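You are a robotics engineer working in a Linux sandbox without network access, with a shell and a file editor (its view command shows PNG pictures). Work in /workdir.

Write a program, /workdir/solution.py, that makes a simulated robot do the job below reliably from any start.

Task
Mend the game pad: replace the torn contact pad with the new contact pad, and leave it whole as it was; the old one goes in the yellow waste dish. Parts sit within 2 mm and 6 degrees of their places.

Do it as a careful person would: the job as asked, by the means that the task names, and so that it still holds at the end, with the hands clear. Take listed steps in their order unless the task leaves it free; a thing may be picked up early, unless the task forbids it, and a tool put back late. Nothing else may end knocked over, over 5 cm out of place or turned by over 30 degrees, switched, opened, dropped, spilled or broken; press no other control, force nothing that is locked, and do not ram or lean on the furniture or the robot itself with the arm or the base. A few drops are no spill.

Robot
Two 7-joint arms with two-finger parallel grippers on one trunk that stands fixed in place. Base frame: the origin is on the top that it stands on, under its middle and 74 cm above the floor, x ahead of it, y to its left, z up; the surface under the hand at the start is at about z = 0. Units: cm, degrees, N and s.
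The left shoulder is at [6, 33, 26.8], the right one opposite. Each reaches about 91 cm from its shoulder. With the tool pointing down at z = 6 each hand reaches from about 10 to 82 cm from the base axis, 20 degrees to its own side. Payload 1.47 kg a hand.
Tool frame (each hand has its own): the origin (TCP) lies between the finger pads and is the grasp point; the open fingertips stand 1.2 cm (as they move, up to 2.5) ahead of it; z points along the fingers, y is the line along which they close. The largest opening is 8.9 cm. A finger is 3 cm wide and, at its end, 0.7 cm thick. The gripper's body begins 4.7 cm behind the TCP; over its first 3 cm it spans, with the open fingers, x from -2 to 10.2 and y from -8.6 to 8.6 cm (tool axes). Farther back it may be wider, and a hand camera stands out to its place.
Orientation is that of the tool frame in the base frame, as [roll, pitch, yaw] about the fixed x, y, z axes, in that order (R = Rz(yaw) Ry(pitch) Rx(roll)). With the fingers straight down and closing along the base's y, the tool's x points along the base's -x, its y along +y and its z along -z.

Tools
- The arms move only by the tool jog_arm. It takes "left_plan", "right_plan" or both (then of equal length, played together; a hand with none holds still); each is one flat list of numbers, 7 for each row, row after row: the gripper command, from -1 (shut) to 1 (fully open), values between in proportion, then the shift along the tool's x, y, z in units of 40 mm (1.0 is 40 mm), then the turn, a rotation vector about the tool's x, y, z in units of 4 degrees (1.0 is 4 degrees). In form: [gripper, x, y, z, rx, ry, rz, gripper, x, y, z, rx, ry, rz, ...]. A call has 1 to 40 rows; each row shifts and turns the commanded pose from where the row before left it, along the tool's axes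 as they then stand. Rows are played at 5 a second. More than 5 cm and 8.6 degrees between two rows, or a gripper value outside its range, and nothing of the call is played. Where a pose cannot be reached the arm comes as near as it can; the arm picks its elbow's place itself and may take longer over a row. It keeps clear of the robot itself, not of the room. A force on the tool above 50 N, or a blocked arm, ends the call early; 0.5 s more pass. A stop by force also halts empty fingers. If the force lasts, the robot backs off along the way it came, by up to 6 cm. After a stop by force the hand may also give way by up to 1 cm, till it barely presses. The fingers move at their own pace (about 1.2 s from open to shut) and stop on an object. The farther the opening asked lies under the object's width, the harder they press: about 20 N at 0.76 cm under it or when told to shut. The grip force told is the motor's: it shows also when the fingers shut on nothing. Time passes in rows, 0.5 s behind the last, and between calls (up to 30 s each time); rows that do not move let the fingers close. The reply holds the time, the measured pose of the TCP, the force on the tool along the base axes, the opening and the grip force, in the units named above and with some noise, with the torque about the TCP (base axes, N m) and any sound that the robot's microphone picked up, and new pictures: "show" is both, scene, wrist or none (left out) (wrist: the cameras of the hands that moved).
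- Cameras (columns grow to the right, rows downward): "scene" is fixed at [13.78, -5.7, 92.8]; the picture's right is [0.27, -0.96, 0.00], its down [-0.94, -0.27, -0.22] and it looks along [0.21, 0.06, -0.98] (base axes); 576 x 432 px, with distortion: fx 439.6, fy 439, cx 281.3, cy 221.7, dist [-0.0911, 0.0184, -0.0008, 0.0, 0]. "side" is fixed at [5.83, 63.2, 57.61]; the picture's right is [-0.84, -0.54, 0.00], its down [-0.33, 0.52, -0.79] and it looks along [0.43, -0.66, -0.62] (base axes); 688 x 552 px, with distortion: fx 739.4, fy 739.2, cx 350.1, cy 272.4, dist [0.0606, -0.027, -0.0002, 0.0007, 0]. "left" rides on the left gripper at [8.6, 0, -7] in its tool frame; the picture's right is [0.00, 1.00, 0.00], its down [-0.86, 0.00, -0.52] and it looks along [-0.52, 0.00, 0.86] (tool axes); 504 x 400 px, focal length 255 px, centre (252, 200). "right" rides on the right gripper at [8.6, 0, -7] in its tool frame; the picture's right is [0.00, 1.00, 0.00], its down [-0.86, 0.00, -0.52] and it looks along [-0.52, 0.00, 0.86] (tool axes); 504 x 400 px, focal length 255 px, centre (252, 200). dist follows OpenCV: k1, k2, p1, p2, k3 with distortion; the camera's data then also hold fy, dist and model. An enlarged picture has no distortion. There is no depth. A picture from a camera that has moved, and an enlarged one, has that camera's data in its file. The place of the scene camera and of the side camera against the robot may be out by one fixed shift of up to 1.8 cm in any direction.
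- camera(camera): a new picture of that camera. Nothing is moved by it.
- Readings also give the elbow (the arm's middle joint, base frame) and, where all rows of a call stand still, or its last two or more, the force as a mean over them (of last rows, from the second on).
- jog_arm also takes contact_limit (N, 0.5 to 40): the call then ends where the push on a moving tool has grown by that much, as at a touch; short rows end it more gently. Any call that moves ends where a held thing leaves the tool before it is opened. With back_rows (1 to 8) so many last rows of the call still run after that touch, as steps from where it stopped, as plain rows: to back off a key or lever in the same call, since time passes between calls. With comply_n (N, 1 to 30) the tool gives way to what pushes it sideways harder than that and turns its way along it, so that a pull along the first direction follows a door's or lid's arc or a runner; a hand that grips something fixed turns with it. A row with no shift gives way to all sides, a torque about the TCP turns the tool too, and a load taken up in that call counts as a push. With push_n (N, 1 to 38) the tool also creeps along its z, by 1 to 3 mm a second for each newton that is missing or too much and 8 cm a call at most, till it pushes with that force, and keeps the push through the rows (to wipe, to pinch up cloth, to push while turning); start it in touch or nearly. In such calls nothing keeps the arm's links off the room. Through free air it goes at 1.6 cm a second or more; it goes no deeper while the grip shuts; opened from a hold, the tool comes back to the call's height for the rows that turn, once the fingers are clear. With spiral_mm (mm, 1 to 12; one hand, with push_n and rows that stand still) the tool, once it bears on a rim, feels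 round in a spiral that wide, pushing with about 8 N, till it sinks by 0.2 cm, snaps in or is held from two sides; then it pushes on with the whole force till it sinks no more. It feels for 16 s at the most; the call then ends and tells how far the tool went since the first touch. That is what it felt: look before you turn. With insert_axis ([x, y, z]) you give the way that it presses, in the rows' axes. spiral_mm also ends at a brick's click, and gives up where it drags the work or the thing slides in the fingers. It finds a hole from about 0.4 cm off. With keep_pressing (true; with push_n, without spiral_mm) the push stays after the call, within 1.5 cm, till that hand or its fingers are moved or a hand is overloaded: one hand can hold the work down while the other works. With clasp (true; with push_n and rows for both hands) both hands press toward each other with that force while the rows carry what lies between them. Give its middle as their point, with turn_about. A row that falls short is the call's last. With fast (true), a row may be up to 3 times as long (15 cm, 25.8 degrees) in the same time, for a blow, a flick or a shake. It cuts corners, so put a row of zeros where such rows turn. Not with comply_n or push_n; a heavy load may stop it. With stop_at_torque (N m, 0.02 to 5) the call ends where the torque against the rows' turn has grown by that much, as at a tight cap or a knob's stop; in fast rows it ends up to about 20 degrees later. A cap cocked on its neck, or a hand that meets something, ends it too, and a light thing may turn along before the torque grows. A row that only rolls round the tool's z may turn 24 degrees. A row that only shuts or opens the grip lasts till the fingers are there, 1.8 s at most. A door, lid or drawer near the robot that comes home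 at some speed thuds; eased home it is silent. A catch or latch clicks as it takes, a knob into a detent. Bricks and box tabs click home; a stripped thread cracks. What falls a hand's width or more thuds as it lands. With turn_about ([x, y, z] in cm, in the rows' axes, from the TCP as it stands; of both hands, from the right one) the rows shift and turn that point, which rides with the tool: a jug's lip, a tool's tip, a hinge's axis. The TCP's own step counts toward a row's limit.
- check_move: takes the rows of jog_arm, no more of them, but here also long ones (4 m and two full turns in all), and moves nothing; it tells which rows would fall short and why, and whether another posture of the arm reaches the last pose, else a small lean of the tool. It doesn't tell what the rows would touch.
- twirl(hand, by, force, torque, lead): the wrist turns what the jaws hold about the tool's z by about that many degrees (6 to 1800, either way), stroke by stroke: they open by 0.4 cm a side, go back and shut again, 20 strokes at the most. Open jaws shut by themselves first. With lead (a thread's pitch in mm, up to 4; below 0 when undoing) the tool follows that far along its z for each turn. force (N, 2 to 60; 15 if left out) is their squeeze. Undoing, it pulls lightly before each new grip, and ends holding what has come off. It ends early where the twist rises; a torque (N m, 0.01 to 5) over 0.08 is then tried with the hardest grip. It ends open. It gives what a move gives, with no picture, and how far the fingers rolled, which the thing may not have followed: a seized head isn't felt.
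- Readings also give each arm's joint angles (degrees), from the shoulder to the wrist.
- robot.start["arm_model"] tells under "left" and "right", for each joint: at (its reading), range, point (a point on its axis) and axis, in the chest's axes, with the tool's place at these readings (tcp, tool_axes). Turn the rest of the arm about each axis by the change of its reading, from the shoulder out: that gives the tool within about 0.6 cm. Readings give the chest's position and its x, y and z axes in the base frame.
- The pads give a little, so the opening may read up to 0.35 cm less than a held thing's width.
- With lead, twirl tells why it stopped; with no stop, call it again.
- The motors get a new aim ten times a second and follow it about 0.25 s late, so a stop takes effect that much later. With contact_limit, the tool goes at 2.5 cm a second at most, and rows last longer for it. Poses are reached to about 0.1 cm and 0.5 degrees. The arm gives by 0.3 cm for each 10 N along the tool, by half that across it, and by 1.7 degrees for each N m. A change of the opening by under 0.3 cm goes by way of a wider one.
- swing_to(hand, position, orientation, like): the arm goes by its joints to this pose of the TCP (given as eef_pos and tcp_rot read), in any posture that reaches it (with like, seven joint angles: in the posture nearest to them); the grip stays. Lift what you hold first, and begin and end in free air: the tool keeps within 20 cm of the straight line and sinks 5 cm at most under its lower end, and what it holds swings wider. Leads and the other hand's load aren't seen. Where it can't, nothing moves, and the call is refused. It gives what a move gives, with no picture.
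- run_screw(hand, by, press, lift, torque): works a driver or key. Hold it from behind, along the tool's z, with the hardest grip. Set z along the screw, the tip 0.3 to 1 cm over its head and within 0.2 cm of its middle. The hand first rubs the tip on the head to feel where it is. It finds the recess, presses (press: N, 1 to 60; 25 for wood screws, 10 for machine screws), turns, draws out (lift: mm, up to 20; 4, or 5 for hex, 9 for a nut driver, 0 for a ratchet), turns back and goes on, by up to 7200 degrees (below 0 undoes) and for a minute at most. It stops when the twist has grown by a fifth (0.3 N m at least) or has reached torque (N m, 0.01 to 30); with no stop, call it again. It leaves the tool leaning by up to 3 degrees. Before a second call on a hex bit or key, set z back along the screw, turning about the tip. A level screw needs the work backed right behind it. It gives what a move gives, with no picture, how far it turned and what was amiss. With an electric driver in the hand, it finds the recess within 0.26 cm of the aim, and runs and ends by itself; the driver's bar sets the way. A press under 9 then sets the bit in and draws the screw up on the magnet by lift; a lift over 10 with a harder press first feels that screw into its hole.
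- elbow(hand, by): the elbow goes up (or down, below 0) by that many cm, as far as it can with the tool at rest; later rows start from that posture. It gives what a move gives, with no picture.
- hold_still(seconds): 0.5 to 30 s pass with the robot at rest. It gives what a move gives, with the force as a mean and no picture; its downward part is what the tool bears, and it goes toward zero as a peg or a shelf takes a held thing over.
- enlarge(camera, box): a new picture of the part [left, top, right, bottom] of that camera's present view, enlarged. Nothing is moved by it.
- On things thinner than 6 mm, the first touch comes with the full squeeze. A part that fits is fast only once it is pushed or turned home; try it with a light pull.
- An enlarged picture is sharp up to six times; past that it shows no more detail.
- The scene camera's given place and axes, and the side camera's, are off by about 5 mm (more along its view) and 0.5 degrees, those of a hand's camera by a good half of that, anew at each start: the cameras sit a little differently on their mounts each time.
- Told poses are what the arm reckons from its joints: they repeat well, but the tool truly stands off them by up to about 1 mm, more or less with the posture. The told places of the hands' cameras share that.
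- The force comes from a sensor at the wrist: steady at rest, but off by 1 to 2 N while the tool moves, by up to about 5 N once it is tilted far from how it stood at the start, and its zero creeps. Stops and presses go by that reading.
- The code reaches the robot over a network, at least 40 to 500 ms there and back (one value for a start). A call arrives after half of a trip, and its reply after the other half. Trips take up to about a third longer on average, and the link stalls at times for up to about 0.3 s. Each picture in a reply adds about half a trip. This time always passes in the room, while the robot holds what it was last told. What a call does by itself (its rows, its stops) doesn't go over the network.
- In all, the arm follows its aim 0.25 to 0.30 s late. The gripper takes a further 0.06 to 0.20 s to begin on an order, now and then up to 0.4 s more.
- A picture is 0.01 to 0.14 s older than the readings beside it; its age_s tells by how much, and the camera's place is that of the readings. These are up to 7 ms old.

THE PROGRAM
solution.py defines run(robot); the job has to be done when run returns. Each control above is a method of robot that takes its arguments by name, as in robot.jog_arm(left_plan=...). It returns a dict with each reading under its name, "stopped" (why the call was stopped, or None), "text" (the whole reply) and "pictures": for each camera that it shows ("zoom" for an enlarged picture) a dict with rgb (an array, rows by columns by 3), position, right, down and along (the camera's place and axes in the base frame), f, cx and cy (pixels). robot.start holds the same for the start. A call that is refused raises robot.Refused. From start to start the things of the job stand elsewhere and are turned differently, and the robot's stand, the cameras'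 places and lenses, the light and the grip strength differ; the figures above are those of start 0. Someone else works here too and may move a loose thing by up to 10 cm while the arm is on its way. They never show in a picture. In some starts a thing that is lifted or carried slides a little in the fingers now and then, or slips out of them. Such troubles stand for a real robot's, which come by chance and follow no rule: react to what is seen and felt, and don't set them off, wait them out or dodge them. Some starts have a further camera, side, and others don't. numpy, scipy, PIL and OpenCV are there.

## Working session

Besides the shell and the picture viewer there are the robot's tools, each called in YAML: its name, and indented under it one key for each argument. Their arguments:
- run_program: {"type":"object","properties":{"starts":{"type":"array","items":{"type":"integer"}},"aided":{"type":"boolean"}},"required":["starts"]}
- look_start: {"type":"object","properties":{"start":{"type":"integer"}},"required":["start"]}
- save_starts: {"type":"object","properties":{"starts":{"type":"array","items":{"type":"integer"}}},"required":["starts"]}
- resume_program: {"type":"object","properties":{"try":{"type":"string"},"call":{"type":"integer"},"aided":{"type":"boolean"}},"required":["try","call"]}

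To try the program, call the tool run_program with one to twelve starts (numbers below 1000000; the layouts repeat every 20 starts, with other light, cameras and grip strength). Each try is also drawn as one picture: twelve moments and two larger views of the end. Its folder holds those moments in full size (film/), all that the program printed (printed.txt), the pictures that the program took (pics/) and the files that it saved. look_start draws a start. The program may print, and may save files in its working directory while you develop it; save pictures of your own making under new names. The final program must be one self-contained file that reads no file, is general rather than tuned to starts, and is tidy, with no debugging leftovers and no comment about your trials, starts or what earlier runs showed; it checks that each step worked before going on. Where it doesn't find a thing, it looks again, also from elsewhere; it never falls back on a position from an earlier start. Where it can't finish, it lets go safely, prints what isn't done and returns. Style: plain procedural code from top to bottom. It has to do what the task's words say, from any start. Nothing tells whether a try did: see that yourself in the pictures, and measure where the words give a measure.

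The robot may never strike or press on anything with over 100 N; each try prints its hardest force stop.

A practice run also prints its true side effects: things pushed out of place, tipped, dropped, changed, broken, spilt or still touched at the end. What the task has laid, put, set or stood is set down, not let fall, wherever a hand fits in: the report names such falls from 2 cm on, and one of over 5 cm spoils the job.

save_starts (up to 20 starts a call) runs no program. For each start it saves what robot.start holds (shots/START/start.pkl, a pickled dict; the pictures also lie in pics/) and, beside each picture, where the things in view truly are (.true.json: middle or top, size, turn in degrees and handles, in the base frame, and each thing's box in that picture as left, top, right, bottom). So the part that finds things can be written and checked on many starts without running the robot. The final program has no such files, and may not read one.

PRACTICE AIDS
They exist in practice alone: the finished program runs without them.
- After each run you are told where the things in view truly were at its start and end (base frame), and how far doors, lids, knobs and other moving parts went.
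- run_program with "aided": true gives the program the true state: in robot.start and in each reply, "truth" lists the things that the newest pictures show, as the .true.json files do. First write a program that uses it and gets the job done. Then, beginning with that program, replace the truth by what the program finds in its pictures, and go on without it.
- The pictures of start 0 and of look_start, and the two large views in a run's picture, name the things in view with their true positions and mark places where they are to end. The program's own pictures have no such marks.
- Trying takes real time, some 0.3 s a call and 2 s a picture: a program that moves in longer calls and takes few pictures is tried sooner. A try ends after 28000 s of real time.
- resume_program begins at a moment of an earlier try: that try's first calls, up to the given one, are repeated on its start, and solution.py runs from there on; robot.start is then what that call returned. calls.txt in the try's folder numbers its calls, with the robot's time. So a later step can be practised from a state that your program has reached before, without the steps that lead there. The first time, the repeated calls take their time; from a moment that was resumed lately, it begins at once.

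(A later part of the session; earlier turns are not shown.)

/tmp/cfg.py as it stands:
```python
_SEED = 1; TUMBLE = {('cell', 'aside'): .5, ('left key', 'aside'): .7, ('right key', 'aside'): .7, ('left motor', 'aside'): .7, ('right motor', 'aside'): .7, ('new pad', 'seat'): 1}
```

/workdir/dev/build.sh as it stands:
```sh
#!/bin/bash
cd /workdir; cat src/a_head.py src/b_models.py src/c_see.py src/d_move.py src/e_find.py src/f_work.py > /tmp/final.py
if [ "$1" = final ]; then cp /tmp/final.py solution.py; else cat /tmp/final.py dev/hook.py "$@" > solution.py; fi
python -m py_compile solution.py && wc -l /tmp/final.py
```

```bash
cd /workdir && cat src/e_find.py
```

```text
# -------------------------------------------------------------------------------------------- finding

SURE, CERTAIN = 0.45, 0.6
SURVEY = [(30, -2), (32, 22), (42, -12), (20, 8)]


def pose_of(picture):
    camera = place(*picture['position'])
    camera[:3, :3] = Rotation.from_matrix(np.c_[picture['right'], picture['down'], picture['along']]).as_matrix()
    return camera


def view_of(picture):
    return SimpleNamespace(image=tone(picture['rgb']) - state.tint, camera=pose_of(picture), f=picture['f'],
                           centre=np.array([picture['cx'], picture['cy']]) - 0.5,
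                           tool=pose_of(picture) @ inverse(state.mount),
                           fingers=finger_shape(state.reading['left_opening']))


def look(solids=None, pose=None, margin=1.0):
    """A picture from the hand camera; given a thing, it is enlarged round that."""
    whole = view_of(state.robot.start['pictures']['left'])
    whole.camera = tool_pose() @ state.mount
    full = size = np.array(whole.image.shape[1::-1])
    if solids:
        spots = pixels(whole, moved(pose, corners_of(solids)))
        border = 2 * margin * whole.f / np.linalg.norm(pose[:3, 3] - whole.camera[:3, 3])
        size = full * np.clip(((np.ptp(spots, axis=0) + border) / full).max(), 0.3, 1)
    if size[0] > 0.9 * full[0]:
        return view_of(state.robot.camera(camera='left')['pictures']['left'])
    corner = np.clip((spots.min(0) + spots.max(0) - size) / 2, 0, full - size)
    box = [int(value) for value in (*corner, *(corner + size))]
    return view_of(state.robot.enlarge(camera='left', box=box)['pictures']['zoom'])


def look_from(point, distance, pitch, headings, count, *zoom):
    """Views of the point from as many of the headings as are wanted and can be reached."""
    views = []
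    set_opening(8.88)
    for heading in headings:
        tool = place(yaw=heading) @ pitched(pitch) @ DOWN
        tool[:3, 3] = point - moved(tool @ state.mount, [0, 0, distance])
        if len(views) < count and reachable(tool):
            cross(tool)
            views.append(look(*zoom))
    return views


def look_down(x, y, height, *zoom):
    """A view from straight above the place, in a list; from nearer to the middle if the arm cannot get there."""
    for share in (0, 0.25, 0.5):
        point = [x + share * (32 - x), y + share * (5 - y), 0]
        views = look_from(point, height, 31.1, (90, 135, 180, 45), 1, *zoom)
        if views:
            return views
    return []


def candidates(view, solids, others, scales=(1,)):
    """Groups of proposed poses, one group for each place within the arm's range.
    A thing that stands on its edge is met by a smaller likeness of it."""
    groups, size = [], np.linalg.norm(corners_of(solids), axis=1).max()
    for scale in scales:
        room = len(groups) + 3
        for pose, score in proposals(view, [solid(p.corners * [scale, scale, 1], p.colour) for p in solids], others):
            same = [group for group in groups if np.linalg.norm(group[0][:2, 3] - pose[:2, 3]) < 2 + 0.6 * size]
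            within = np.linalg.norm(pose[:2, 3]) > 10 and 4 < pose[0, 3] < 70 and -40 < pose[1, 3] < 55
            if score > 0.08 and within and on_grid(state.strange, pose[None, :3, 3])[0] < 1.5:
                if same:
                    same[0].append(pose)
                elif len(groups) < room:
                    groups.append([pose])
    return groups


def find_game_pad():
    """Finds the closed game pad in its jig. Seen from three sides, it also shows how the camera sits."""
    closed = THINGS['jig'].solids + [solid(moved(THINGS[name].seat, piece.corners), piece.colour) for name in
                                     ('rear shell', 'left key', 'right key') for piece in THINGS[name].solids]
    for view in survey():
        for guess, *_ in candidates(view, closed, scene()):
            views = look_from(moved(guess, [-1.8, 0, 2.5]), 20, 0, (90, 180, 0, 135, 45), 3, closed, guess, 2.0)
            views.append(view)
            state.lens = np.eye(4)
            pose, _ = fit(views, closed, guess, scene(), (0.6, 0.6, 0, 0, 0, 3), (0.3, 0.3, 0.5, 0.3, 0.3, 0.3))
            pose, share = fit(views, closed, pose, scene(), (0.1, 0.1, 0, 0, 0, 1), (0.1, 0.1, 0.1, 0.2, 0.2, 0.2))
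            if share > SURE and len(views) > 2:
                state.poses['jig'] = pose
                for name in COVERING + ['torn pad']:
                    state.poses[name] = pose @ THINGS[name].seat
                return
    raise Trouble('the game pad was not found')


def survey():
    """Views of the whole table from above; each is taken when it is first asked for."""
    for index, (x, y) in enumerate(SURVEY):
        if index == len(state.survey):
            state.survey.append(look_down(x, y, 46))
        yield from state.survey[index]


def map_strange_things():
    """Marks whatever else the survey shows on the table. What stands beyond the game pad, as the leaflet
    does, is taken to rise steeply from its near edge."""
    points = np.c_[GRID.reshape(-1, 2), np.zeros(GRID[..., 0].size)]
    odd, seen = np.zeros(len(points)), np.zeros(len(points))
    for view in itertools.islice(survey(), 2):
        spots = pixels(view, points)
        owner = render(view, spots, scene())[1]
        shown = in_picture(view, spots) & (owner < len(state.poses))
        colours = sample(view.image, spots.reshape(GRID.shape)).reshape(-1, 3)
        odd += shown * (owner == 0) * mismatch(colours, tone(GREEN))
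        seen += shown
    odd = (odd > 0.7 * seen).reshape(GRID.shape[:2])
    nearest = ndimage.distance_transform_edt(seen.reshape(odd.shape) == 0, return_indices=True)[1]
    odd = ndimage.binary_opening(odd[tuple(nearest)], np.ones((8, 8)))
    ramp = 1.4 * CELL * np.cumsum(odd & (GRID[..., 0] > state.poses['jig'][0, 3]), axis=0)
    state.strange = np.maximum(ndimage.maximum_filter1d(ramp, 7, axis=1), 0.5 * odd)


def settled(name, pose):
    """The pose in which the thing would come to rest at that place: flat, or leaning on what is under it."""
    corners = corners_of(THINGS[name].solids)
    low, high = corners.min(0) * 0.85, corners.max(0) * 0.85
    under = np.mgrid[low[0]:high[0]:15j, low[1]:high[1]:15j, 1:2].reshape(3, -1).T
    flat = place(pose[0, 3], pose[1, 3], 0, yaw_of(pose))
    heights = tops(scene(name)[:1 if name == 'mat' else None], moved(flat, under))[0]
    rise_x, rise_y, level = linprog([0, 0, 1], -under, -heights, bounds=(None, None)).x
    return flat @ nudge([0, 0, level, np.degrees(np.arctan(rise_y)), -np.degrees(np.arctan(rise_x)), 0])


def turned_over(solids, pose):
    return pose @ nudge([0, 0, corners_of(solids)[:, 2].max(), 180, 0, 0])


def fallen(name, views, guess):
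    """Fits for a part that may have fallen in any way. A flat part has fewer edges to confirm
    on its underside, so such a fit counts less."""
    solids, others = THINGS[name].solids, scene(name)
    guesses = tumbles(views, solids, guess, others)
    for guess in guesses + [turned_over(solids, guess) for guess in guesses[:3]]:
        pose, share = fit(views, solids, guess, others, (0.15, 0.15, 0.15, 5, 5, 5))
        if name in TWO_SIDED and tilt_of(pose) > 90:
            pose = turned_over(solids, pose)
        yield pose, share * (0.77 if tilt_of(pose) > 110 and corners_of(solids)[:, 2].max() < 1 else 0.95)


def examine(name, guesses, view):
    """Takes a close look at a place where the view shows something like the thing. Gives a pose and its share."""
    solids, others = THINGS[name].solids, scene(name)
    corners = corners_of(solids)
    views = look_from(moved(guesses[0], corners.mean(0)), 14.5 + 0.8 * np.linalg.norm(corners, axis=1).max(), 0,
                      (90, 180, 135, 20, 45, 225), 2, solids, guesses[0], 2.5)
    if not views:
        return guesses[0], 0.0
    views.append(view)
    spread = (0.6, 0.6, 0, 0, 0, 7)
    if name in state.poses:
        spread = (0.6, 0.6, 0.4, 7, 7, 7)
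        leaning = [settled(name, guess) for guess in guesses]
        guesses = guesses + [pose for pose, guess in zip(leaning, guesses) if not near(pose, guess, 0.3, 4)]
    pose, share = best_fit(views, solids, guesses, others, spread)
    if name in state.poses and THINGS[name].grips and share < 0.8:
        pose, share = max((pose, share), *fallen(name, views, guesses[0]), key=lambda result: result[1])
    twins = [other for key, other in state.poses.items() if key != name and key.split()[-1] == name.split()[-1]]
    if any(near(pose, twin, 1, 180) for twin in twins) or not any(colours_agree(v, solids, pose) for v in views[:-1]):
        return pose, 0.0
    flat = settled(name, pose)
    if near(pose, seat_of(name), 0.3, 360):
        flat = place(*pose[:2, 3], seat_of(name)[2, 3], yaw_of(pose))
    if tilt_of(flat) < 0.5 and near(flat, pose, 0.3, 7):
        flat, flat_share = fit(views, solids, flat, others, (0.15, 0.15, 0, 0, 0, 2))
        pose = flat if flat_share > share - 0.07 else pose
    return pose, share


def search(name):
    """Looks for a thing from above, first round its last place, and examines what could be it."""
    solids, last, views = THINGS[name].solids, state.poses.get(name), survey()
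    scales = (1, 0.45) if last is not None and THINGS[name].grips else (1,)
    if last is not None:
        stations = [(*last[:2, 3], 28, solids, last, 11)] + [(x, y, 40) for x, y in SURVEY]
        views = (view for station in stations for view in look_down(*station))
    for view in views:
        groups, best = candidates(view, solids, scene(name), scales), (None, 0.0)
        if last is not None:
            pose, share = fit([view], solids, settled(name, last), scene(name), (0.6, 0.6, 0, 0, 0, 7))
            if share > SURE:
                groups.append([pose])
        for guesses in groups:
            best = max(best, examine(name, guesses[:8], view), key=lambda result: result[1])
            if best[1] > CERTAIN:
                break
        if best[1] > SURE:
            turns = [best[0] @ place(yaw=yaw) for yaw in range(0, 360, 360 // THINGS[name].repeats)]
            state.poses[name] = best[0] if last is None else max(turns, key=lambda turn: turn[:3, 0] @ last[:3, 0])
            return
    raise Trouble(f'the {name} was not found')


def check(name, shift, turn):
    """Fits a resting thing to a new picture. Tells whether it is there, about where it was."""
    solids, pose = THINGS[name].solids, state.poses[name]
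    pose, share = fit([look(solids, pose)], solids, pose, scene(name), (shift, shift, 0, 0, 0, turn))
    if share > SURE:
        state.poses[name] = pose
    return share > SURE
```

```bash
cd /workdir && cat src/f_work.py
```

```text
# ------------------------------------------------------------------------------------------- handling

FEELING = [(0, 0), (0.1, 0), (-0.1, 0), (0, 0.12), (0, -0.12), (0.2, 0), (-0.2, 0), (0.12, 0.2), (-0.12, -0.2),
           (-0.12, 0.2), (0.12, -0.2)]
LEEWAY = {'aside': (1.0, 20), 'dish': (0, 0), 'seat': (0.2, 4)}


def in_seat(name, seat, shift=0.3, turn=5):
    return any(near(state.poses[name] @ place(yaw=yaw), seat, shift, turn)
               for yaw in range(0, 360, 360 // THINGS[name].repeats))


def gripping_spot(name, pose, grip):
    """The frame in which the fingertips meet the part: y along their closing, z upward even if it has toppled."""
    corners = corners_of(THINGS[name].solids)
    if tilt_of(pose) < (30 if np.ptp(corners[:, 1]) < 4 else 65):
        return pose @ place(grip.x, 0, grip.depths[0], grip.heading)
    spot = pose @ place(grip.x, 0, corners[:, 2].max() / 2, grip.heading)
    spot = spot @ pitched(np.degrees(np.arctan2(spot[2, 0], spot[2, 2])))
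    return spot @ place(z=moved(inverse(spot) @ pose, corners)[:, 2].min() + 0.25)


def possible_grips(name, pose):
    """Ways to grip the part as it lies, the most usual first and the very shallow ones last. If it slopes,
    the hand follows the slope wholly, by half or not at all. If it has toppled, those come first with which
    the hand can turn it farthest toward upright."""
    options, grips, height = [], THINGS[name].grips, corners_of(THINGS[name].solids)[:, 2].max()
    turns = (0, 90, 180, 270) if THINGS[name].repeats == 4 else (0,)
    for (rank, grip), turn in itertools.product(enumerate(grips), turns):
        spot = gripping_spot(name, pose @ place(yaw=turn), grip)
        slope, usual = np.degrees(np.arcsin(abs(spot[2, 1]))), np.ptp(grip.depths)
        lifts = [*np.linspace(0, usual, 4), usual + 0.08, usual + 0.2, usual + 0.4]
        askews = [askew for askew in (0, slope, slope / 2)[:1 + (slope > 1) + (slope > 10)] if slope - 37 < askew < 27]
        for flip, (order, (slide, lean)), lift, askew in itertools.product(
                (0, 180), enumerate(grip.stances), lifts, askews):
            tips = spot @ place(slide, 0, lift, flip) @ DOWN
            hand = place(-0.8 * np.sign(lean)) @ pitched(lean) @ place(1.5 * np.sign(lean), 0, -tip(grip.width))
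            hold = inverse(pose @ place(yaw=turn)) @ tips @ hand
            middle, sine = place(z=min(grip.depths[0] + lift - height / 2, 0)), np.sin(np.radians(askew))
            tips = tips @ middle @ nudge([0, 0, 0, askew * np.sign(tips[2, 1]), 0, 0]) @ inverse(middle)
            tool = raised(tips, -sine * grip.width / 2) @ hand
            cost = 4 * rank + flip / 120 + 0.5 * order + 0.5 * (askew > 0) + (abs(lean) + slope) / 15
            cost += 2.4 * lift / usual if lift <= usual else 12 + 20 * (lift - usual)
            cost += abs(wrist_of(tips) - 120) / 400 + abs(lean_of(hold) - np.clip(lean_of(hold), *LEANS)) / 4
            cost += 3 * sum(near(tool, failed, 0.5, 5) for failed in state.failed)
            options.append(SimpleNamespace(
                cost=cost, tool=tool, hold=hold, turn=turn, width=grip.width, opening=grip.opening + sine * height / 2,
                fits=grip.heading == grips[0].heading and lean == 0 and lift <= usual))
    return sorted(options, key=lambda option: option.cost)


def choose_grip(name, for_seat):
    """A grip for which the hand has room where the part lies and, if that can be had, also at its seat."""
    seated = in_seat(name, seat_of(name))
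    options = possible_grips(name, seat_of(name) if seated else state.poses[name])
    for fitting in (True, False) if for_seat and tilt_of(state.poses[name]) < 2 else (False,):
        refused = []
        for grip in options:
            places = [grip.tool] + fitting * [seat_of(name) @ grip.hold]
            if fitting and not grip.fits or any(near(tool, other, 1.5, 10) for tool in places for other in refused):
                continue
            if all(has_room(tool, (grip.opening, grip.width), name) for tool in places):
                far = [tool for tool in places if not reachable(tool)]
                refused += far
                if not far:
                    grip.fits = fitting
                    grip.tool = state.poses[name] @ inverse(seat_of(name)) @ grip.tool if seated else grip.tool
                    return grip
    return None


def locate(name):
    """Looks at the part from above the place where it would be gripped; searches if it is not there."""
    grip = choose_grip(name, False) if state.steady else None
    state.steady = True
    if grip is not None:
        cross(raised(grip.tool, 3.0))
    if grip is None or not check(name, 0.25, 3):
        search(name)


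def pick(name, for_seat):
    """Grips the part and notes how it sits in the hand. Tells whether it can go into its seat like that."""
    grip = choose_grip(name, for_seat)
    if grip is None:
        raise Trouble(f'the {name} lies where the fingers cannot grip it')
    roomy = not in_seat(name, seat_of(name)) and has_room(grip.tool, [grip.opening + 0.9], name)
    set_opening(grip.opening + 0.6 * roomy)
    before = state.poses[name]
    if not near(raised(grip.tool, state.aim[2, 3] - grip.tool[2, 3]), state.aim, 0.5, 5):
        cross(grip.tool)
    move(raised(grip.tool, 1.7), 1.2)
    move(grip.tool, 0.3, touch=4)
    if tool_pose()[2, 3] > grip.tool[2, 3] + 0.2:
        raise Mishap('the fingers met something')
    if not check(name, 0.12, 1.5) or not near(before, state.poses[name], 0.3, 6):
        raise Mishap('it is not between the fingers')
    state.seats.setdefault(name, state.poses[name] if in_seat(name, seat_of(name), 0.2, 3) else seat_of(name))
    state.poses[name] = state.poses[name] @ place(yaw=grip.turn)
    set_opening(grip.width - 0.8)
    offset = difference(state.poses[name] @ grip.hold, tool_pose()) * [1, 0, 1, 0, 1, 0]
    state.load, state.held, state.hold = name, inverse(grip.hold @ nudge(offset)), grip
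    state.steady = tilt_of(before) < 4
    check_grip()
    solids, across = THINGS[name].solids, np.abs(state.held[1, :2]).round()
    view = look(solids, tool_pose() @ state.held)
    pose, share = fit([view], solids, view.tool @ state.held, scene(name), (*0.08 * across, 0, 0, 0, 1))
    if share > SURE:
        state.held = inverse(view.tool) @ pose
    state.gripped = (view, state.held)
    return grip.fits


def check_grip():
    if abs(state.reading['left_opening'] - state.hold.width) > 0.25:
        raise Mishap('the fingers do not hold it')


def kept_in_hand():
    """Looks whether the held part has kept its place in the fingers, and notes how far it has sunk if not."""
    check_grip()
    solids, (first, held), sinks = THINGS[state.load].solids, state.gripped, np.arange(0, 1.3, 0.05)
    scores = likeness(first, look(solids, tool_pose() @ held), solids, first.tool @ held, sinks)
    if scores[0] < max(0.38, 0.85 * scores.max()):
        state.held, state.steady = place(z=sinks[scores.argmax()]) @ held, False
    return state.steady


def carry(goal, height):
    """Carries the held part to that height over the goal. Tells whether it has kept its place in the hand."""
    cross(raised(goal, height) @ inverse(state.held))
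    if kept_in_hand():
        move(raised(goal, height) @ inverse(state.held), 1.0)
    return state.steady


def release():
    """Opens the fingers as far as there was room for them, and lifts the hand clear."""
    if state.load:
        state.poses[state.load] = tool_pose() @ state.held
        state.load = None
        set_opening(state.hold.opening)
    if not move(overhead(state.aim), 1.0):
        go_home()


def set_down(goal):
    """Lowers the held part on to the goal until it touches, and lets go. Tells whether it did."""
    name, target = state.load, goal @ inverse(state.held)
    if not near(target, state.aim, 1.3, 3):
        move(raised(target, 1.0), 0.5, touch=4)
    move(raised(target, -0.6), 0.18, touch=3)
    check_grip()
    if tool_pose()[2, 3] > target[2, 3] + 0.6 and state.steady and kept_in_hand():
        return False
    release()
    state.poses[name] = settled(name, goal)
    return True


def footprint(points, margin):
    """A mask over the grid's cells, round the middle one, that covers the points with a margin."""
    cells = np.rint(points[:, 1::-1] / CELL).astype(np.int32)
    half = int(np.abs(cells).max() + margin / CELL) + 1
    mask = cv2.fillConvexPoly(np.zeros((2 * half + 1,) * 2, np.uint8), cv2.convexHull(cells + half), 1)
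    return (CELL * ndimage.distance_transform_edt(1 - mask) <= margin).astype(np.uint8)


def attitudes(square):
    """How the held part can be set down at the origin. One that was gripped toppled comes as near
    to upright as the hand can lean, so that it falls on to its underside or on to a side next to that."""
    lean = lean_of(inverse(state.held))
    poses = [place(yaw=square), place(yaw=yaw_of(tool_pose() @ state.held))]
    if abs(lean) > 35:
        poses = [place(yaw=yaw) @ DOWN @ pitched(np.clip(lean, *LEANS)) @ state.held for yaw in (90, 180, 135)]
    points = np.r_[corners_of(THINGS[state.load].solids), moved(inverse(state.held), hand_points(state.hold.width))]
    return [place(-pose[0, 3], -pose[1, 3], -moved(pose, points)[:, 2].min()) @ pose for pose in poses]


def free_places(name):
    """Poses in which the held part can be laid aside, with room for the fingers. The board is too thin
    to be gripped well on a flat surface, so it goes on a rail of the mat."""
    others, square = scene(name), yaw_of(state.poses['jig'])
    rails = [place(*moved(state.poses['mat'], [x, 0, 1.2]), square) for x in RAILS]
    if name == 'board':
        for rail in rails:
            if tops(others, moved(rail, np.mgrid[-2:2:9j, -6:6:25j, 0:1].reshape(3, -1).T))[0].max() < 1.3:
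                yield rail
    elif in_seat('board', seat_of('board')):
        others.append((THINGS['board'].solids, rails[0]))
    height = tops(others, GRID.reshape(-1, 2))[0].reshape(GRID.shape[:2]).astype(np.float32)
    height[ndimage.binary_fill_holes(ndimage.binary_dilation(height > 0.5, iterations=2))] = 9
    wish = moved(state.poses['jig'], [*THINGS[name].aside, 0])[:2]
    hand = moved(inverse(state.held), hand_points(state.hold.opening + 0.6))
    for attitude in attitudes(square):
        corners, fingers = moved(attitude, corners_of(THINGS[name].solids)), moved(attitude, hand)
        level = cv2.erode(height, footprint(corners, 0.4))
        flat = cv2.dilate(height, footprint(np.r_[corners, fingers[fingers[:, 2] < 2.5]], 0.6)) < level + 0.05
        flat &= (level < 1) & (cv2.dilate(state.strange, footprint(corners, 1.5)) == 0)
        spots, levels = GRID[flat], level[flat]
        costs = np.linalg.norm(spots - wish, axis=1)
        for centre, cramped in (((0, 0), 21), (SHOULDER, 28), (SHOULDER * [1, -1], 32)):
            costs += 4 * np.maximum(cramped - np.linalg.norm(spots - centre, axis=1), 0)
        for _ in range(min(15, len(spots))):
            best = costs.argmin()
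            yield place(*spots[best], levels[best]) @ attitude
            costs[np.linalg.norm(spots - spots[best], axis=1) < 3] += 1e3


def lay_aside():
    name = state.load
    for goal in free_places(name):
        tool = goal @ inverse(state.held)
        if has_room(tool, [state.hold.opening], name) and reachable(tool):
            carry(goal, 1.0)
            if set_down(goal):
                return
    raise Trouble(f'there is no place to lay the {name}')


def insert():
    """Lowers the held part into its seat, feeling round where it catches. Tells whether it went home."""
    name = state.load
    seat = state.seats[name]
    for x, y in FEELING:
        target = seat @ place(x, y) @ inverse(state.held)
        if (x, y) != (0, 0):
            clear = tool_pose()[2, 3] + 0.35
            move(raised(state.aim, 0.35), 0.4)
            move(raised(target, clear - target[2, 3]), 0.4)
        state.sound = None
        move(raised(target, -0.45), 0.15, touch=3)
        if tool_pose()[2, 3] < target[2, 3] + 0.3 and state.sound != 'snap':
            move(raised(target, -0.65), 0.11, touch=8)
        check_grip()
        down = tool_pose()[2, 3] < target[2, 3] + 0.2
        if down and (state.sound == 'snap' or not THINGS[name].snaps):
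            move(raised(state.aim, -0.11), 0.2)
            release()
            state.poses[name] = seat
            return state.sound != 'pop'
    return False


def put_in_dish():
    """Sets the held part down in the middle of the dish, if the dish is still where it was."""
    dish = state.poses['dish']
    goals = [dish @ place(0, 0, 0.4, yaw) for yaw in range(0, 360, 90)]
    goals.sort(key=lambda goal: abs(wrist_of(goal @ inverse(state.held)) - 120))
    for goal in goals:
        if reachable(goal @ inverse(state.held)):
            carry(goal, 2.6)
            state.poses[state.load] = tool_pose() @ state.held
            if check('dish', 0.4, 3) and near(dish, state.poses['dish'], 1.0, 20):
                return set_down(goal)
            break
    return False


def in_dish(name):
    x, y, z = moved(inverse(state.poses['dish']) @ state.poses[name], corners_of(THINGS[name].solids).mean(0))
    return abs(x) < 4.8 and abs(y) < 3.8 and z < 1.9


def bring(name, where):
    """Brings a part 'aside', to the 'dish' or to its 'seat', and goes on until a look shows it there."""
    arrived, state.failed = False, []
    for _ in range(12):
        try:
            if where == 'dish' and not arrived:
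                search('dish')
            expected = state.poses[name]
            locate(name)
            if where == 'dish' and in_dish(name) or arrived and near(expected, state.poses[name], *LEEWAY[where]):
                return
            arrived = False
            fits = pick(name, where == 'seat')
            if where == 'dish':
                arrived = put_in_dish()
            elif fits and carry(state.seats[name], 1.6):
                arrived = insert()
            if state.load:
                lay_aside()
                arrived = where == 'aside'
        except Mishap as mishap:
            print(f'{name}: {mishap}; trying again')
            state.steady = False
            state.failed.append(state.aim)
            release()
    raise Trouble(f'the {name} could not be brought to its place')


# -------------------------------------------------------------------------------------------- the job

def get_ready(robot):
    """Moves the right arm out of the way and finds everything on the table."""
    vars(state).update(robot=robot, reading=robot.start, grip=1.0, load=None, steady=True, snapped=0, survey=[], seats={},
                       poses={'table': np.eye(4)}, lens=np.eye(4), tint=np.zeros(3), strange=np.zeros(GRID.shape[:2]))
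    state.mount = inverse(tool_pose()) @ pose_of(robot.start['pictures']['left'])
    image = tone(robot.start['pictures']['left']['rgb'])
    greenish = image[image @ [-0.5, 1, -0.5] > 0.08]
    state.tint = np.median(greenish, axis=0) - tone(GREEN)
    swing('right', [46.3, -35.1, 47.1], 340, [-3, -8, 0, 85, 0, 103, -163])
    go_home()
    find_game_pad()
    search('mat')
    search('dish')
    map_strange_things()
    search('new pad')


def put_together():
    """Seats the parts in their order. If one has popped out again meanwhile, goes back as far as that one."""
    order, count = ['new pad'] + COVERING[::-1], 0
    state.seats['new pad'] = state.seats['torn pad']
    state.seats['board'] = state.seats['frame'] @ inverse(THINGS['frame'].seat) @ THINGS['board'].seat
    for _ in range(40):
        if state.snapped < sum(THINGS[name].snaps for name in order[:count]):
            count -= 1
            print(f'A part has come loose; taking the {order[count]} off again')
            bring(order[count], 'aside')
        elif count < len(order):
            bring(order[count], 'seat')
            count += 1
        else:
            return
    raise Trouble('the parts do not stay in their seats')


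def run(robot):
    to_do = ['open the game pad', 'put the torn pad in the dish', 'fit the new pad and close the game pad']
    try:
        get_ready(robot)
        for name in COVERING:
            bring(name, 'aside')
        to_do.pop(0)
        bring('torn pad', 'dish')
        to_do.pop(0)
        put_together()
        print('The new contact pad is in, the game pad is closed and the torn pad lies in the dish.')
    except (Trouble, Mishap, robot.Refused) as trouble:
        print(f'Stopped: {trouble}. Not done:', '; '.join(to_do))
        if state.load:
            move(raised(state.aim, -6), 0.3, touch=3)
        release()
    move(raised(state.aim, 8), 3.0)
```

```bash
cd /workdir && dev/build.sh dev/inject.py /tmp/cfg.py && cat dev/hook.py dev/story.py dev/sum.py
```

```text
1292 /tmp/final.py


# ---- development logging
import pickle as _pk, traceback as _tb, time as _time
_LOG = open('log.txt', 'w'); _N = [0]; _truth = [[]]; _depth = [0]; _calls = [0]
def _log(*a): _LOG.write('  ' * _depth[0] + ' '.join(str(x) for x in a) + '\n'); _LOG.flush()
_print = print
def print(*a): _log('PRINT', *a); _print(*a)
def _s(p):
    return '(%.2f %.2f %.2f y%.1f t%.1f)' % (*p[:3, 3], yaw_of(p), min(tilt_of(p), 180 - tilt_of(p)))
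def _d(d): return '[%.2f %.2f %.2f | %.1f %.1f %.1f]' % tuple(d)
def _name(solids):
    for n, t in THINGS.items():
        if t.solids is solids: return n
    return 'closed'
class _Robot:
    def __init__(s, r): s.r = r; s.start = r.start; s.Refused = r.Refused
    def __getattr__(s, k):
        f = getattr(s.r, k)
        def g(**kw):
            r = f(**kw); _calls[0] += 1
            if k in ('camera', 'enlarge'):
                _N[0] += 1; pic = list(r['pictures'].values())[0]; _truth[0] = r.get('truth') or []
                cv2.imwrite('v%03d.jpg' % _N[0], pic['rgb'][:, :, ::-1], [cv2.IMWRITE_JPEG_QUALITY, 97])
                d = {a: b for a, b in pic.items() if a != 'rgb'}
                d.update(reading={a: b for a, b in state.reading.items() if a not in ('pictures', 'arm_model', 'truth')},
                         poses=dict(state.poses), lens=state.lens, tint=state.tint, truth=_truth[0], load=state.load)
                _pk.dump(d, open('v%03d.pkl' % _N[0], 'wb'))
            if k == 'check_move' and 'every row' not in r['text']: _log('unreach', r['text'][:110])
            return r
        return g
_fit = fit
def fit(views, solids, guess, others, spread, *a):
    p, s = _fit(views, solids, guess, others, spread, *a)
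    _log('fit v%03d' % _N[0], _name(solids), 'share %.2f' % s, _s(p), _d(difference(guess, p)), _d(difference(np.eye(4), state.lens)) if a else '', 'LOW' if s < SURE + .08 else '')
    _pk.dump((_name(solids), guess, p, spread, len(views)), open('v%03d.fit' % _N[0], 'ab'))
    return p, s
_likeness = likeness
def likeness(*a):
    s = _likeness(*a); _log('like v%03d' % _N[0], '%.2f max %.2f at %.2f' % (s[0], s.max(), a[-1][s.argmax()])); return s
_follow = follow
def follow(poses, touch=None):
    ok = None
    try:
        ok = _follow(poses, touch); return ok
    finally:
        r = state.reading; snd = re.findall('heard:.*', r['text'])
        if touch or not ok or snd:
            _log('move t=%.0f' % r['time_s'], 'touch', touch, 'ok' if ok else 'STOP', 'off %.2f %.2f %.2f' % tuple(tool_pose()[:3, 3] - poses[-1][:3, 3]),
                 'F', r['left_ft_force'], 'o', r['left_opening'], ' '.join(snd).upper(), '' if touch and 'changed by' in (r['stopped'] or '') else (r['stopped'] or '')[:90])
def _wrap(n, tell):
    f = globals()[n]
    def g(*a, **k):
        _log(n, *[x if isinstance(x, (str, bool)) else _s(x) for x in a if isinstance(x, (str, bool, np.ndarray))], 't=%.0f' % state.reading['time_s'], 'j3=%.0f' % state.reading['left_joint angles'][2])
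        _depth[0] += 1
        try:
            r = f(*a, **k)
            if tell: _log('->', tell(r))
            return r
        finally: _depth[0] -= 1
    globals()[n] = g
for _n in ('bring', 'search', 'lay_aside', 'put_in_dish'): _wrap(_n, None)
for _n in ('insert', 'carry', 'kept_in_hand'): _wrap(_n, str)
_wrap('pick', lambda r: '%s o=%.2f g=%.0f F=%s tool %s' % (r, state.reading['left_opening'], state.reading['left_grasp_force'], state.reading['left_ft_force'], _s(tool_pose())))
_bring = bring
def bring(name, where):
    _pk.dump((_calls[0], {k: v for k, v in vars(state).items() if k not in ('robot', 'reading', 'survey')}), open('at_%s_%s.pkl' % (name.replace(' ', ''), where), 'wb'))
    return _bring(name, where)
_run = run
def run(robot):
    try: _run(_Robot(robot))
    except Exception: _log(_tb.format_exc()); raise
    finally: _pk.dump(dict(strange=state.strange, poses=state.poses), open('end.pkl', 'wb')); _log('END t=%.0f cpu=%.0f' % (state.reading['time_s'], _time.process_time()))
_search = search
def search(name):
    _search(name); _log('found v%03d' % _N[0], _s(state.poses[name]), '%.0f' % tilt_of(state.poses[name]))
_choose = choose_grip; _picking = [False]
def choose_grip(name, for_seat):
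    g = _choose(name, for_seat)
    if g and _picking[0]: _log('grip c%.0f w%.1f l%.0f r%.0f h%.0f' % (g.cost, g.width, lean_of(g.tool), np.degrees(np.arcsin(g.tool[2, 1])), lean_of(g.hold)))
    return g
_pick = pick
def pick(*a):
    _picking[0] = True
    try: return _pick(*a)
    finally: _picking[0] = False
import sys,glob,re,numpy as np
# one line per bring that had trouble: poses found by searches, picks and their results
P=lambda t:re.search(r'\((\S+) (\S+) (\S+) y(\S+) t(\S+)\)',t).groups()
for d in sorted(sum([glob.glob('/workdir/runs/%s*'%a) for a in sys.argv[1:]],[])):
    L=[l.strip() for l in open(d+'/log.txt')]; out=[]; print(d[14:],'OK' if any('new contact pad is in' in l for l in L) else 'FAILED'); O=np.zeros(2)
    for s in L:
        if ' closed share' in s: O=np.array(P(s)[:2],float)
        if s.startswith(('bring','END')):
            if any(o[0] in '!I' for o in out[1:]) or sum(o.startswith('P') for o in out)>1: print('  ',' '.join(out))
            out=[re.sub(r' t=.*',':',s[6:]).lower()]
        if s.startswith('INJECT'): out.append('INJ')
        if s.startswith('found'): p=P(s); out.append('[%s %.1f %.1f z%.1f T%s]'%(s.split()[1],float(p[0])-O[0],float(p[1])-O[1],float(p[2]),s.split()[-1]))
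        if s.startswith('grip'): out.append('P(%s)'%s[5:])
        if s.startswith('insert'): out.append('ins')
        if s.startswith('PRINT') and 'injected' not in s and 'new contact pad is in' not in s: out.append('!'+s.split(':')[-1 if 'Stopped' not in s and ':' in s else min(1,s.count(':'))].split(';')[0].replace('the fingers ','').replace('Not done','')[:45].strip())
        if 'POP' in s: out.append('pop')
        if 'Error' in s: out.append('!'+s)
import sys,glob,re
# compact summary of logs: only the unusual
for d in sorted(sum([glob.glob('/workdir/runs/%s*'%a) for a in sys.argv[1:]],[]),key=lambda d:(d.split('/')[-1][:3],int(re.findall(r'start(\d+)',d)[0]))):
    try: L=open(d+'/log.txt').read().split('\n')
    except FileNotFoundError: continue
    out=[]; cur=''; ins=None; tries={}; insearch=False
    for l in L:
        s=l.strip(); ind=len(l)-len(l.lstrip())
        if s.startswith('bring'): cur=re.sub(r' t=.*','',s[6:])
        if s.startswith('search'): 
            insearch=ind
            if cur and 'dish' not in s: out.append('SEARCH %s'%s[7:])
        elif insearch is not False and ind<=insearch: insearch=False
        if s.startswith('insert'): ins=[]
        elif ins is not None:
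            if s.startswith('move'):
                m=re.search(r'touch (\S+) (\S+) off \S+ \S+ (\S+)',s); snd=''.join(w[0] for w in re.findall('SNAP|POP',s))
                ins.append(('%s%s'%('' if m[1]=='3' else '+' if m[1]=='8' else '~',('%.2f'%(float(m[3])-(.45 if m[1]=='3' else .65))).replace('0.','.') if m[1]!='None' else ''))+snd)
            else:
                if sum(x[0] not in '+~' for x in ins)>1 or 'True' not in s or 'P' in ''.join(ins): out.append('%s: %s %s'%(cur[:-5],' '.join(ins),'' if 'True' in s else 'FAIL'))
                ins=None
        if s.startswith('PRINT') and 'new contact pad is in' not in s: out.append(s[6:120])
        if s.startswith('fit') and insearch is False:
            sh=float(re.search(r'share (\S+)',s)[1])
            if sh<.5: out.append('low %s'%s[4:s.index('(')])
        if s=='-> False' and prev.startswith('like'): out.append('slid '+cur+' '+prev[5:])
        if s.startswith('INJECT'): out.append(s[:s.index('(')])
        if 'Error' in s: out.append(s)
        if s.startswith('END'): out.append(s)
        prev=s
    print(d.split('/')[-1],'OK' if any('new contact pad is in' in l for l in L) else 'FAILED','|',' | '.join(out))
```

run_program:
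  starts: [40,42,43,44,46]
  aided: true

```text
start 40: the program ran to its end; ended at 261 s after 197 calls; force stops 0; side effects: none; picture: runs/033_start40/film.png
truly, at the start (base frame, cm): new contact pad middle [50.4, -9.7, 0.3], turned -86.0 degrees; game pad front shell middle [35.2, 6.0, 2.9], turned -90.0 degrees; shoulder key middle [39.1, 9.8, 3.1], turned -90.0 degrees; shoulder key middle [39.1, 2.2, 3.1], turned -90.0 degrees; game pad rear shell middle [35.2, 6.0, 3.7], turned -90.0 degrees; yellow waste dish top [30.5, -11.3, 0.4], turned 22.0 degrees; parts mat middle [37.2, 29.5, 0.6], turned -90.0 degrees; game pad leaflet middle [63.6, 6.0, 13.3], turned -90.0 degrees; waste dish middle [30.5, -11.3, 1.2], turned 22.0 degrees
truly, at the end (base frame, cm): new contact pad middle [50.4, -9.7, 0.3], turned -86.0 degrees; game pad board middle [37.0, 6.0, 3.1], turned -90.0 degrees; game pad front shell middle [35.2, 6.0, 2.9], turned -90.0 degrees; inner frame middle [37.0, 6.0, 3.4], turned -90.0 degrees; rumble motor middle [50.1, 17.8, 0.8], turned 149.0 degrees; rumble motor middle [33.8, 0.7, 3.0], turned -90.0 degrees; shoulder key middle [44.4, 40.7, 0.9], turned 97.0 degrees; shoulder key middle [43.1, -19.4, 0.9], turned 87.0 degrees; pouch cell middle [48.0, 6.1, 0.4], turned -90.0 degrees; game pad rear shell middle [46.6, 29.5, 1.5], turned -90.0 degrees; torn contact pad middle [37.0, 10.4, 2.5], turned -90.0 degrees; yellow waste dish top [30.5, -11.3, 0.4], turned 22.0 degrees; game pad leaflet middle [63.6, 6.0, 13.3], turned -90.0 degrees; parts mat middle [37.2, 29.5, 0.6], turned -90.0 degrees; waste dish middle [30.5, -11.3, 1.2], turned 22.0 degrees
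left key: injected drop; trying again
right key: injected drop; trying again
Stopped: row 1 steps farther than a row can; nothing moved. Not done: open the game pad; put the torn pad in the dish; fit the new pad and close the game pad

start 42: the program ran to its end; ended at 856 s after 526 calls; force stops 2, the hardest at 68 N; side effects: none; picture: runs/033_start42/film.png
truly, at the start (base frame, cm): new contact pad middle [38.5, 0.3, 0.3], turned 86.0 degrees; game pad front shell middle [25.2, 6.0, 2.9], turned -90.0 degrees; shoulder key middle [29.1, 9.8, 3.1], turned -90.0 degrees; shoulder key middle [29.1, 2.2, 3.1], turned -90.0 degrees; game pad rear shell middle [25.2, 6.0, 3.7], turned -90.0 degrees; yellow waste dish top [23.0, -10.9, 0.4], turned -161.0 degrees; game pad leaflet middle [53.6, 6.0, 13.3], turned -90.0 degrees; parts mat middle [27.2, 29.5, 0.6], turned -90.0 degrees; waste dish middle [23.0, -10.9, 1.2], turned -161.0 degrees
truly, at the end (base frame, cm): new contact pad middle [36.3, -1.1, 0.3], turned 42.0 degrees; arrow key rubber middle [27.0, 1.6, 2.5], turned -90.0 degrees; game pad board middle [27.0, 6.0, 3.1], turned -90.0 degrees; game pad front shell middle [25.2, 6.0, 2.9], turned -90.0 degrees; inner frame middle [27.0, 6.0, 3.4], turned -90.0 degrees; rumble motor middle [46.6, 17.9, 0.8], turned -85.0 degrees; rumble motor middle [23.8, 0.7, 3.0], turned -90.0 degrees; shoulder key middle [31.5, -7.6, 0.9], turned -90.0 degrees; shoulder key middle [35.5, -6.6, 0.9], turned -90.0 degrees; pouch cell middle [35.5, 4.4, 0.4], turned -83.0 degrees; game pad rear shell middle [36.8, 29.6, 1.5], turned -90.0 degrees; torn contact pad middle [27.0, 10.4, 2.5], turned -90.0 degrees; yellow waste dish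 top [23.0, -10.9, 0.4], turned -161.0 degrees; waste dish middle [23.0, -10.9, 1.2], turned -161.0 degrees; parts mat middle [27.2, 29.5, 0.6], turned -90.0 degrees; game pad leaflet middle [53.3, -33.7, 13.3], turned -91.0 degrees
rear shell: the fingers do not hold it; trying again
cell: injected drop; trying again
left key: injected drop; trying again
left motor: injected drop; trying again
left motor: the hand did not get there; trying again
left motor: the hand did not get there; trying again
Stopped: the left motor was not found. Not done: open the game pad; put the torn pad in the dish; fit the new pad and close the game pad

start 43: the program ran to its end; ended at 216 s after 129 calls; force stops 0; side effects: none; picture: runs/033_start43/film.png
truly, at the start (base frame, cm): new contact pad middle [16.3, -5.3, 0.3], turned -12.0 degrees; game pad front shell middle [35.2, 11.0, 2.9], turned -90.0 degrees; shoulder key middle [39.1, 14.8, 3.1], turned -90.0 degrees; shoulder key middle [39.1, 7.2, 3.1], turned -90.0 degrees; game pad rear shell middle [35.2, 11.0, 3.7], turned -90.0 degrees; yellow waste dish top [31.4, -6.4, 0.4], turned -170.0 degrees; parts mat middle [37.2, 34.5, 0.6], turned -90.0 degrees; waste dish middle [31.4, -6.4, 1.2], turned -170.0 degrees; game pad leaflet middle [63.6, 11.0, 13.3], turned -90.0 degrees
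truly, at the end (base frame, cm): new contact pad middle [16.3, -5.3, 0.3], turned -12.0 degrees; game pad board middle [37.0, 11.0, 3.1], turned -90.0 degrees; game pad front shell middle [35.2, 11.0, 2.9], turned -90.0 degrees; inner frame middle [37.0, 11.0, 3.4], turned -90.0 degrees; rumble motor middle [33.8, 16.3, 3.0], turned -90.0 degrees; rumble motor middle [33.8, 5.7, 3.0], turned -90.0 degrees; shoulder key middle [39.1, 42.0, 1.6], turned 178.0 degrees; shoulder key middle [39.1, 7.2, 3.1], turned -90.0 degrees; pouch cell middle [48.0, 11.1, 0.4], turned -90.0 degrees; game pad rear shell middle [46.7, 34.6, 1.5], turned -90.0 degrees; torn contact pad middle [37.0, 15.4, 2.5], turned -90.0 degrees; yellow waste dish top [31.4, -6.4, 0.4], turned -170.0 degrees; parts mat middle [37.2, 34.5, 0.6], turned -90.0 degrees; blue audio plug middle [37.8, 77.0, 0.4], turned -90.0 degrees; game pad leaflet middle [63.6, 11.0, 13.3], turned -90.0 degrees
left key: injected drop; trying again
Stopped: the left key lies where the fingers cannot grip it. Not done: open the game pad; put the torn pad in the dish; fit the new pad and close the game pad

start 44: the program ran to its end; ended at 840 s after 640 calls; force stops 0; side effects: none; picture: runs/033_start44/film.png
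truly, at the start (base frame, cm): new contact pad middle [38.5, -4.4, 0.3], turned -9.0 degrees; game pad front shell middle [25.2, 11.0, 2.9], turned -90.0 degrees; shoulder key middle [29.1, 14.8, 3.1], turned -90.0 degrees; shoulder key middle [29.1, 7.2, 3.1], turned -90.0 degrees; game pad rear shell middle [25.2, 11.0, 3.7], turned -90.0 degrees; yellow waste dish top [23.0, -6.1, 0.4], turned -2.0 degrees; game pad leaflet middle [53.6, 11.0, 13.3], turned -90.0 degrees; parts mat middle [27.2, 34.5, 0.6], turned -90.0 degrees; waste dish middle [23.0, -6.1, 1.2], turned -2.0 degrees
truly, at the end (base frame, cm): new contact pad middle [27.0, 15.4, 2.5], turned -180.0 degrees; game pad front shell middle [25.2, 11.0, 2.9], turned -90.0 degrees; shoulder key middle [29.1, 14.8, 3.1], turned -90.0 degrees; shoulder key middle [29.1, 7.2, 3.1], turned -90.0 degrees; game pad rear shell middle [25.2, 11.0, 3.7], turned -90.0 degrees; torn contact pad middle [22.9, -6.2, 0.7], turned -92.0 degrees; yellow waste dish top [23.0, -6.1, 0.4], turned -2.0 degrees; waste dish middle [23.0, -6.1, 1.2], turned -2.0 degrees; game pad leaflet middle [53.6, 11.0, 13.3], turned -90.0 degrees; parts mat middle [27.2, 34.5, 0.6], turned -90.0 degrees
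cell: injected drop; trying again
right key: injected drop; trying again
right key: the fingers met something; trying again
right key: the fingers met something; trying again
right key: the fingers met something; trying again
right key: the fingers met something; trying again
left motor: injected drop; trying again
right motor: injected drop; trying again
new pad: injected drop; trying again
The new contact pad is in, the game pad is closed and the torn pad lies in the dish.

start 46: the program ran to its end; ended at 260 s after 182 calls; force stops 0; side effects: none; picture: runs/033_start46/film.png
truly, at the start (base frame, cm): new contact pad middle [45.7, -14.5, 0.3], turned -103.0 degrees; game pad front shell middle [35.2, 6.0, 2.9], turned -90.0 degrees; shoulder key middle [39.1, 9.8, 3.1], turned -90.0 degrees; shoulder key middle [39.1, 2.2, 3.1], turned -90.0 degrees; game pad rear shell middle [35.2, 6.0, 3.7], turned -90.0 degrees; yellow waste dish top [34.8, -13.6, 0.4], turned 83.0 degrees; waste dish middle [34.8, -13.6, 1.2], turned 83.0 degrees; parts mat middle [37.2, 29.5, 0.6], turned -90.0 degrees; game pad leaflet middle [63.6, 6.0, 13.3], turned -90.0 degrees
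truly, at the end (base frame, cm): new contact pad middle [45.7, -14.5, 0.3], turned -103.0 degrees; game pad front shell middle [35.2, 6.0, 2.9], turned -90.0 degrees; inner frame middle [37.0, 6.0, 3.4], turned -90.0 degrees; rumble motor middle [33.8, 0.7, 3.0], turned -90.0 degrees; shoulder key middle [46.5, 14.1, 0.9], turned -180.0 degrees; shoulder key middle [48.1, 2.2, 1.2], turned 14.0 degrees; pouch cell middle [48.0, 6.1, 0.4], turned -90.0 degrees; game pad rear shell middle [46.7, 29.5, 1.5], turned -90.0 degrees; yellow waste dish top [34.8, -13.6, 0.4], turned 83.0 degrees; game pad leaflet middle [63.6, 6.0, 13.3], turned -90.0 degrees; waste dish middle [34.8, -13.6, 1.2], turned 83.0 degrees; parts mat middle [37.2, 29.5, 0.6], turned -90.0 degrees
left key: injected drop; trying again
right key: injected drop; trying again
Stopped: the right key lies where the fingers cannot grip it. Not done: open the game pad; put the torn pad in the dish; fit the new pad and close the game pad
```

```bash
cd /workdir && python dev/story.py 033; tail -25 runs/033_start40/log.txt | cut -c1-200; tail -3 runs/033_start40/calls.txt | cut -c1-300
```

```text
033_start40 FAILED
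   left key aside: P(c0 w2.4 l0 r0 h0) pop INJ [v027 8.8 8.7 z0.9 T90] P(c15 w2.3 l0 r-0 h90) [v033 7.4 34.7 z-0.0 T0]
   right key aside: P(c0 w2.4 l0 r0 h0) pop INJ [v039 6.0 6.6 z0.9 T89] P(c17 w2.3 l0 r0 h89) [v045 6.1 -25.4 z-0.0 T0]
   left motor aside: P(c0 w1.6 l0 r0 h0) pop !row 1 steps farther than a row can
033_start42 FAILED
   rear shell aside: P(c0 w5.0 l0 r0 h0) pop !do not hold it [v017 10.9 22.3 z0.4 T0] P(c0 w5.0 l0 r-0 h0)
   cell aside: P(c0 w3.2 l0 r0 h0) pop INJ [v027 6.7 2.2 z-0.0 T0] P(c5 w3.2 l30 r0 h30)
   left key aside: P(c0 w2.4 l0 r0 h0) pop INJ [v037 7.5 6.3 z1.2 T91] P(c8 w2.4 l0 r1 h91) [v043 19.0 34.2 z-0.0 T0] P(c0 w2.4 l0 r0 h0)
   left motor aside: P(c0 w1.6 l0 r0 h0) pop INJ !the hand did not get there !the hand did not get there !the left motor was not found.
033_start43 FAILED
   left key aside: P(c0 w2.4 l0 r0 h0) pop INJ [v027 14.6 8.6 z1.1 T91] P(c19 w2.4 l30 r-1 h121) [v033 2.1 30.1 z0.1 T91] !the left key lies where cannot grip it.
033_start44 OK
   cell aside: P(c0 w3.2 l0 r0 h0) pop INJ [v022 7.7 2.3 z-0.1 T1] P(c0 w3.2 l-0 r-1 h0)
   right key aside: P(c0 w2.4 l0 r0 h0) pop INJ [v037 7.0 -3.4 z0.9 T90] P(c16 w2.3 l0 r-0 h90) !met something [v040 7.0 -3.4 z0.9 T90] P(c16 w2.3 l0 r0 h90) !met something [v043 7.0 -3.4 z1.0 T90] P(c15 w2.3 l0 r0 h90) !met something [v046 7.0 -3.4 z1.0 T90] P(c15 w2.3 l0 r-0 h90) !met something [v049 7.0 -3.4 z0.9 T90] P(c15 w2.3 l0 r-0 h90) [v055 10.1 -34.6 z-0.0 T0]
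   left motor aside: P(c0 w1.6 l0 r0 h0) pop INJ [v061 14.8 12.3 z-0.0 T0] P(c0 w1.6 l0 r0 h0)
   right motor aside: P(c0 w1.6 l0 r0 h0) pop INJ [v071 13.2 -8.8 z-0.0 T0] P(c0 w1.6 l-0 r-0 h0)
   new pad seat: P(c0 w2.8 l0 r0 h0) INJ [v104 6.4 -12.8 z-0.0 T0] P(c0 w2.8 l0 r0 h0) ins
033_start46 FAILED
   left key aside: P(c0 w2.4 l0 r0 h0) pop INJ [v027 6.0 2.2 z1.8 T180] P(c32 w2.4 l0 r-0 h180) [v033 8.4 1.4 z1.2 T91] P(c6 w2.4 l-30 r0 h61) [v039 9.5 8.1 z-0.0 T0]
   right key aside: P(c0 w2.4 l0 r0 h0) pop INJ [v045 11.4 -4.7 z-0.4 T89] !the right key lies where cannot grip it.
    fit v045 right key share 0.42 (42.68 -19.11 -0.07 y-63.9 t1.7) [-0.11 -0.04 -0.07 | 1.6 -0.4 6.1]  LOW
    fit v045 right key share 0.92 (43.07 -19.43 0.03 y177.3 t0.8) [0.03 0.02 0.03 | 0.8 0.2 27.3]  
    fit v045 right key share 0.84 (43.06 -19.41 0.01 y178.1 t0.5) [0.03 -0.04 0.01 | 0.3 -0.4 -31.9]  
    fit v045 right key share 0.40 (42.49 -19.06 -0.13 y-53.3 t2.3) [-0.20 0.01 -0.13 | -1.3 -1.9 -13.3]  LOW
    fit v045 right key share 0.37 (42.32 -19.78 0.07 y39.8 t1.4) [-0.32 0.11 0.07 | -1.4 -0.3 -0.2]  LOW
    fit v045 right key share 0.45 (42.11 -19.35 -0.12 y-4.2 t3.1) [-0.86 -0.19 -0.12 | 2.9 0.9 5.8]  LOW
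    fit v045 right key share 0.92 (43.07 -19.43 0.02 y177.5 t0.8) [0.00 -0.00 -0.00 | 0.0 -0.1 0.2]  
    fit v045 right key share 0.91 (43.07 -19.41 -0.00 y177.7 t0.0) [0.00 -0.02 0.00 | -0.0 -0.0 0.2]  
  found v045 (43.07 -19.41 -0.00 y177.7 t0.0) 0
bring left motor aside t=237 j3=107
  fit v046 left motor share 0.82 (32.97 11.30 2.20 y-0.1 t0.0) [0.14 -0.01 0.00 | 0.0 0.0 -0.2]  
  pick left motor False t=245 j3=70
    grip c0 w1.6 l0 r0 h0
    move t=249 touch 4 ok off 0.04 -0.02 0.00 F [-0.5, 0.3, 0.0] o 2.37  
    fit v047 left motor share 0.80 (33.00 11.31 2.20 y-0.0 t0.0) [0.03 0.01 0.00 | 0.0 0.0 0.0]  
    fit v048 left motor share 0.75 (33.02 11.32 2.18 y0.2 t0.2) [-0.00 -0.00 0.00 | -0.0 0.0 0.3]  
    -> False o=1.60 g=21 F=[-0.6, 0.6, -0.1] tool (33.02 11.29 5.20 y-0.2 t0.3)
  lay_aside t=251 j3=80
    carry (49.00 16.00 -0.00 y0.1 t0.0) t=251 j3=80
      move t=254 touch None ok off 0.06 -0.02 0.09 F [-0.3, 0.5, 0.1] o 1.6 HEARD: POP 
      move t=256 touch None STOP off 0.58 -0.08 -1.05 F [-0.7, 0.3, -0.9] o 1.6  
      move t=256 touch None STOP off 0.58 -0.08 -1.05 F [-0.7, 0.3, -0.9] o 1.6  
PRINT Stopped: row 1 steps farther than a row can; nothing moved. Not done: open the game pad; put the torn pad in the dish; fit the new pad and close the game pad
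move t=257 touch 3 STOP off 0.03 -0.05 4.76 F [-0.6, 0.7, -1.1] o 1.6  
END t=261 cpu=33
194 258.6 s jog_arm
195 260.2 s jog_arm
196 261.4 s jog_arm
```

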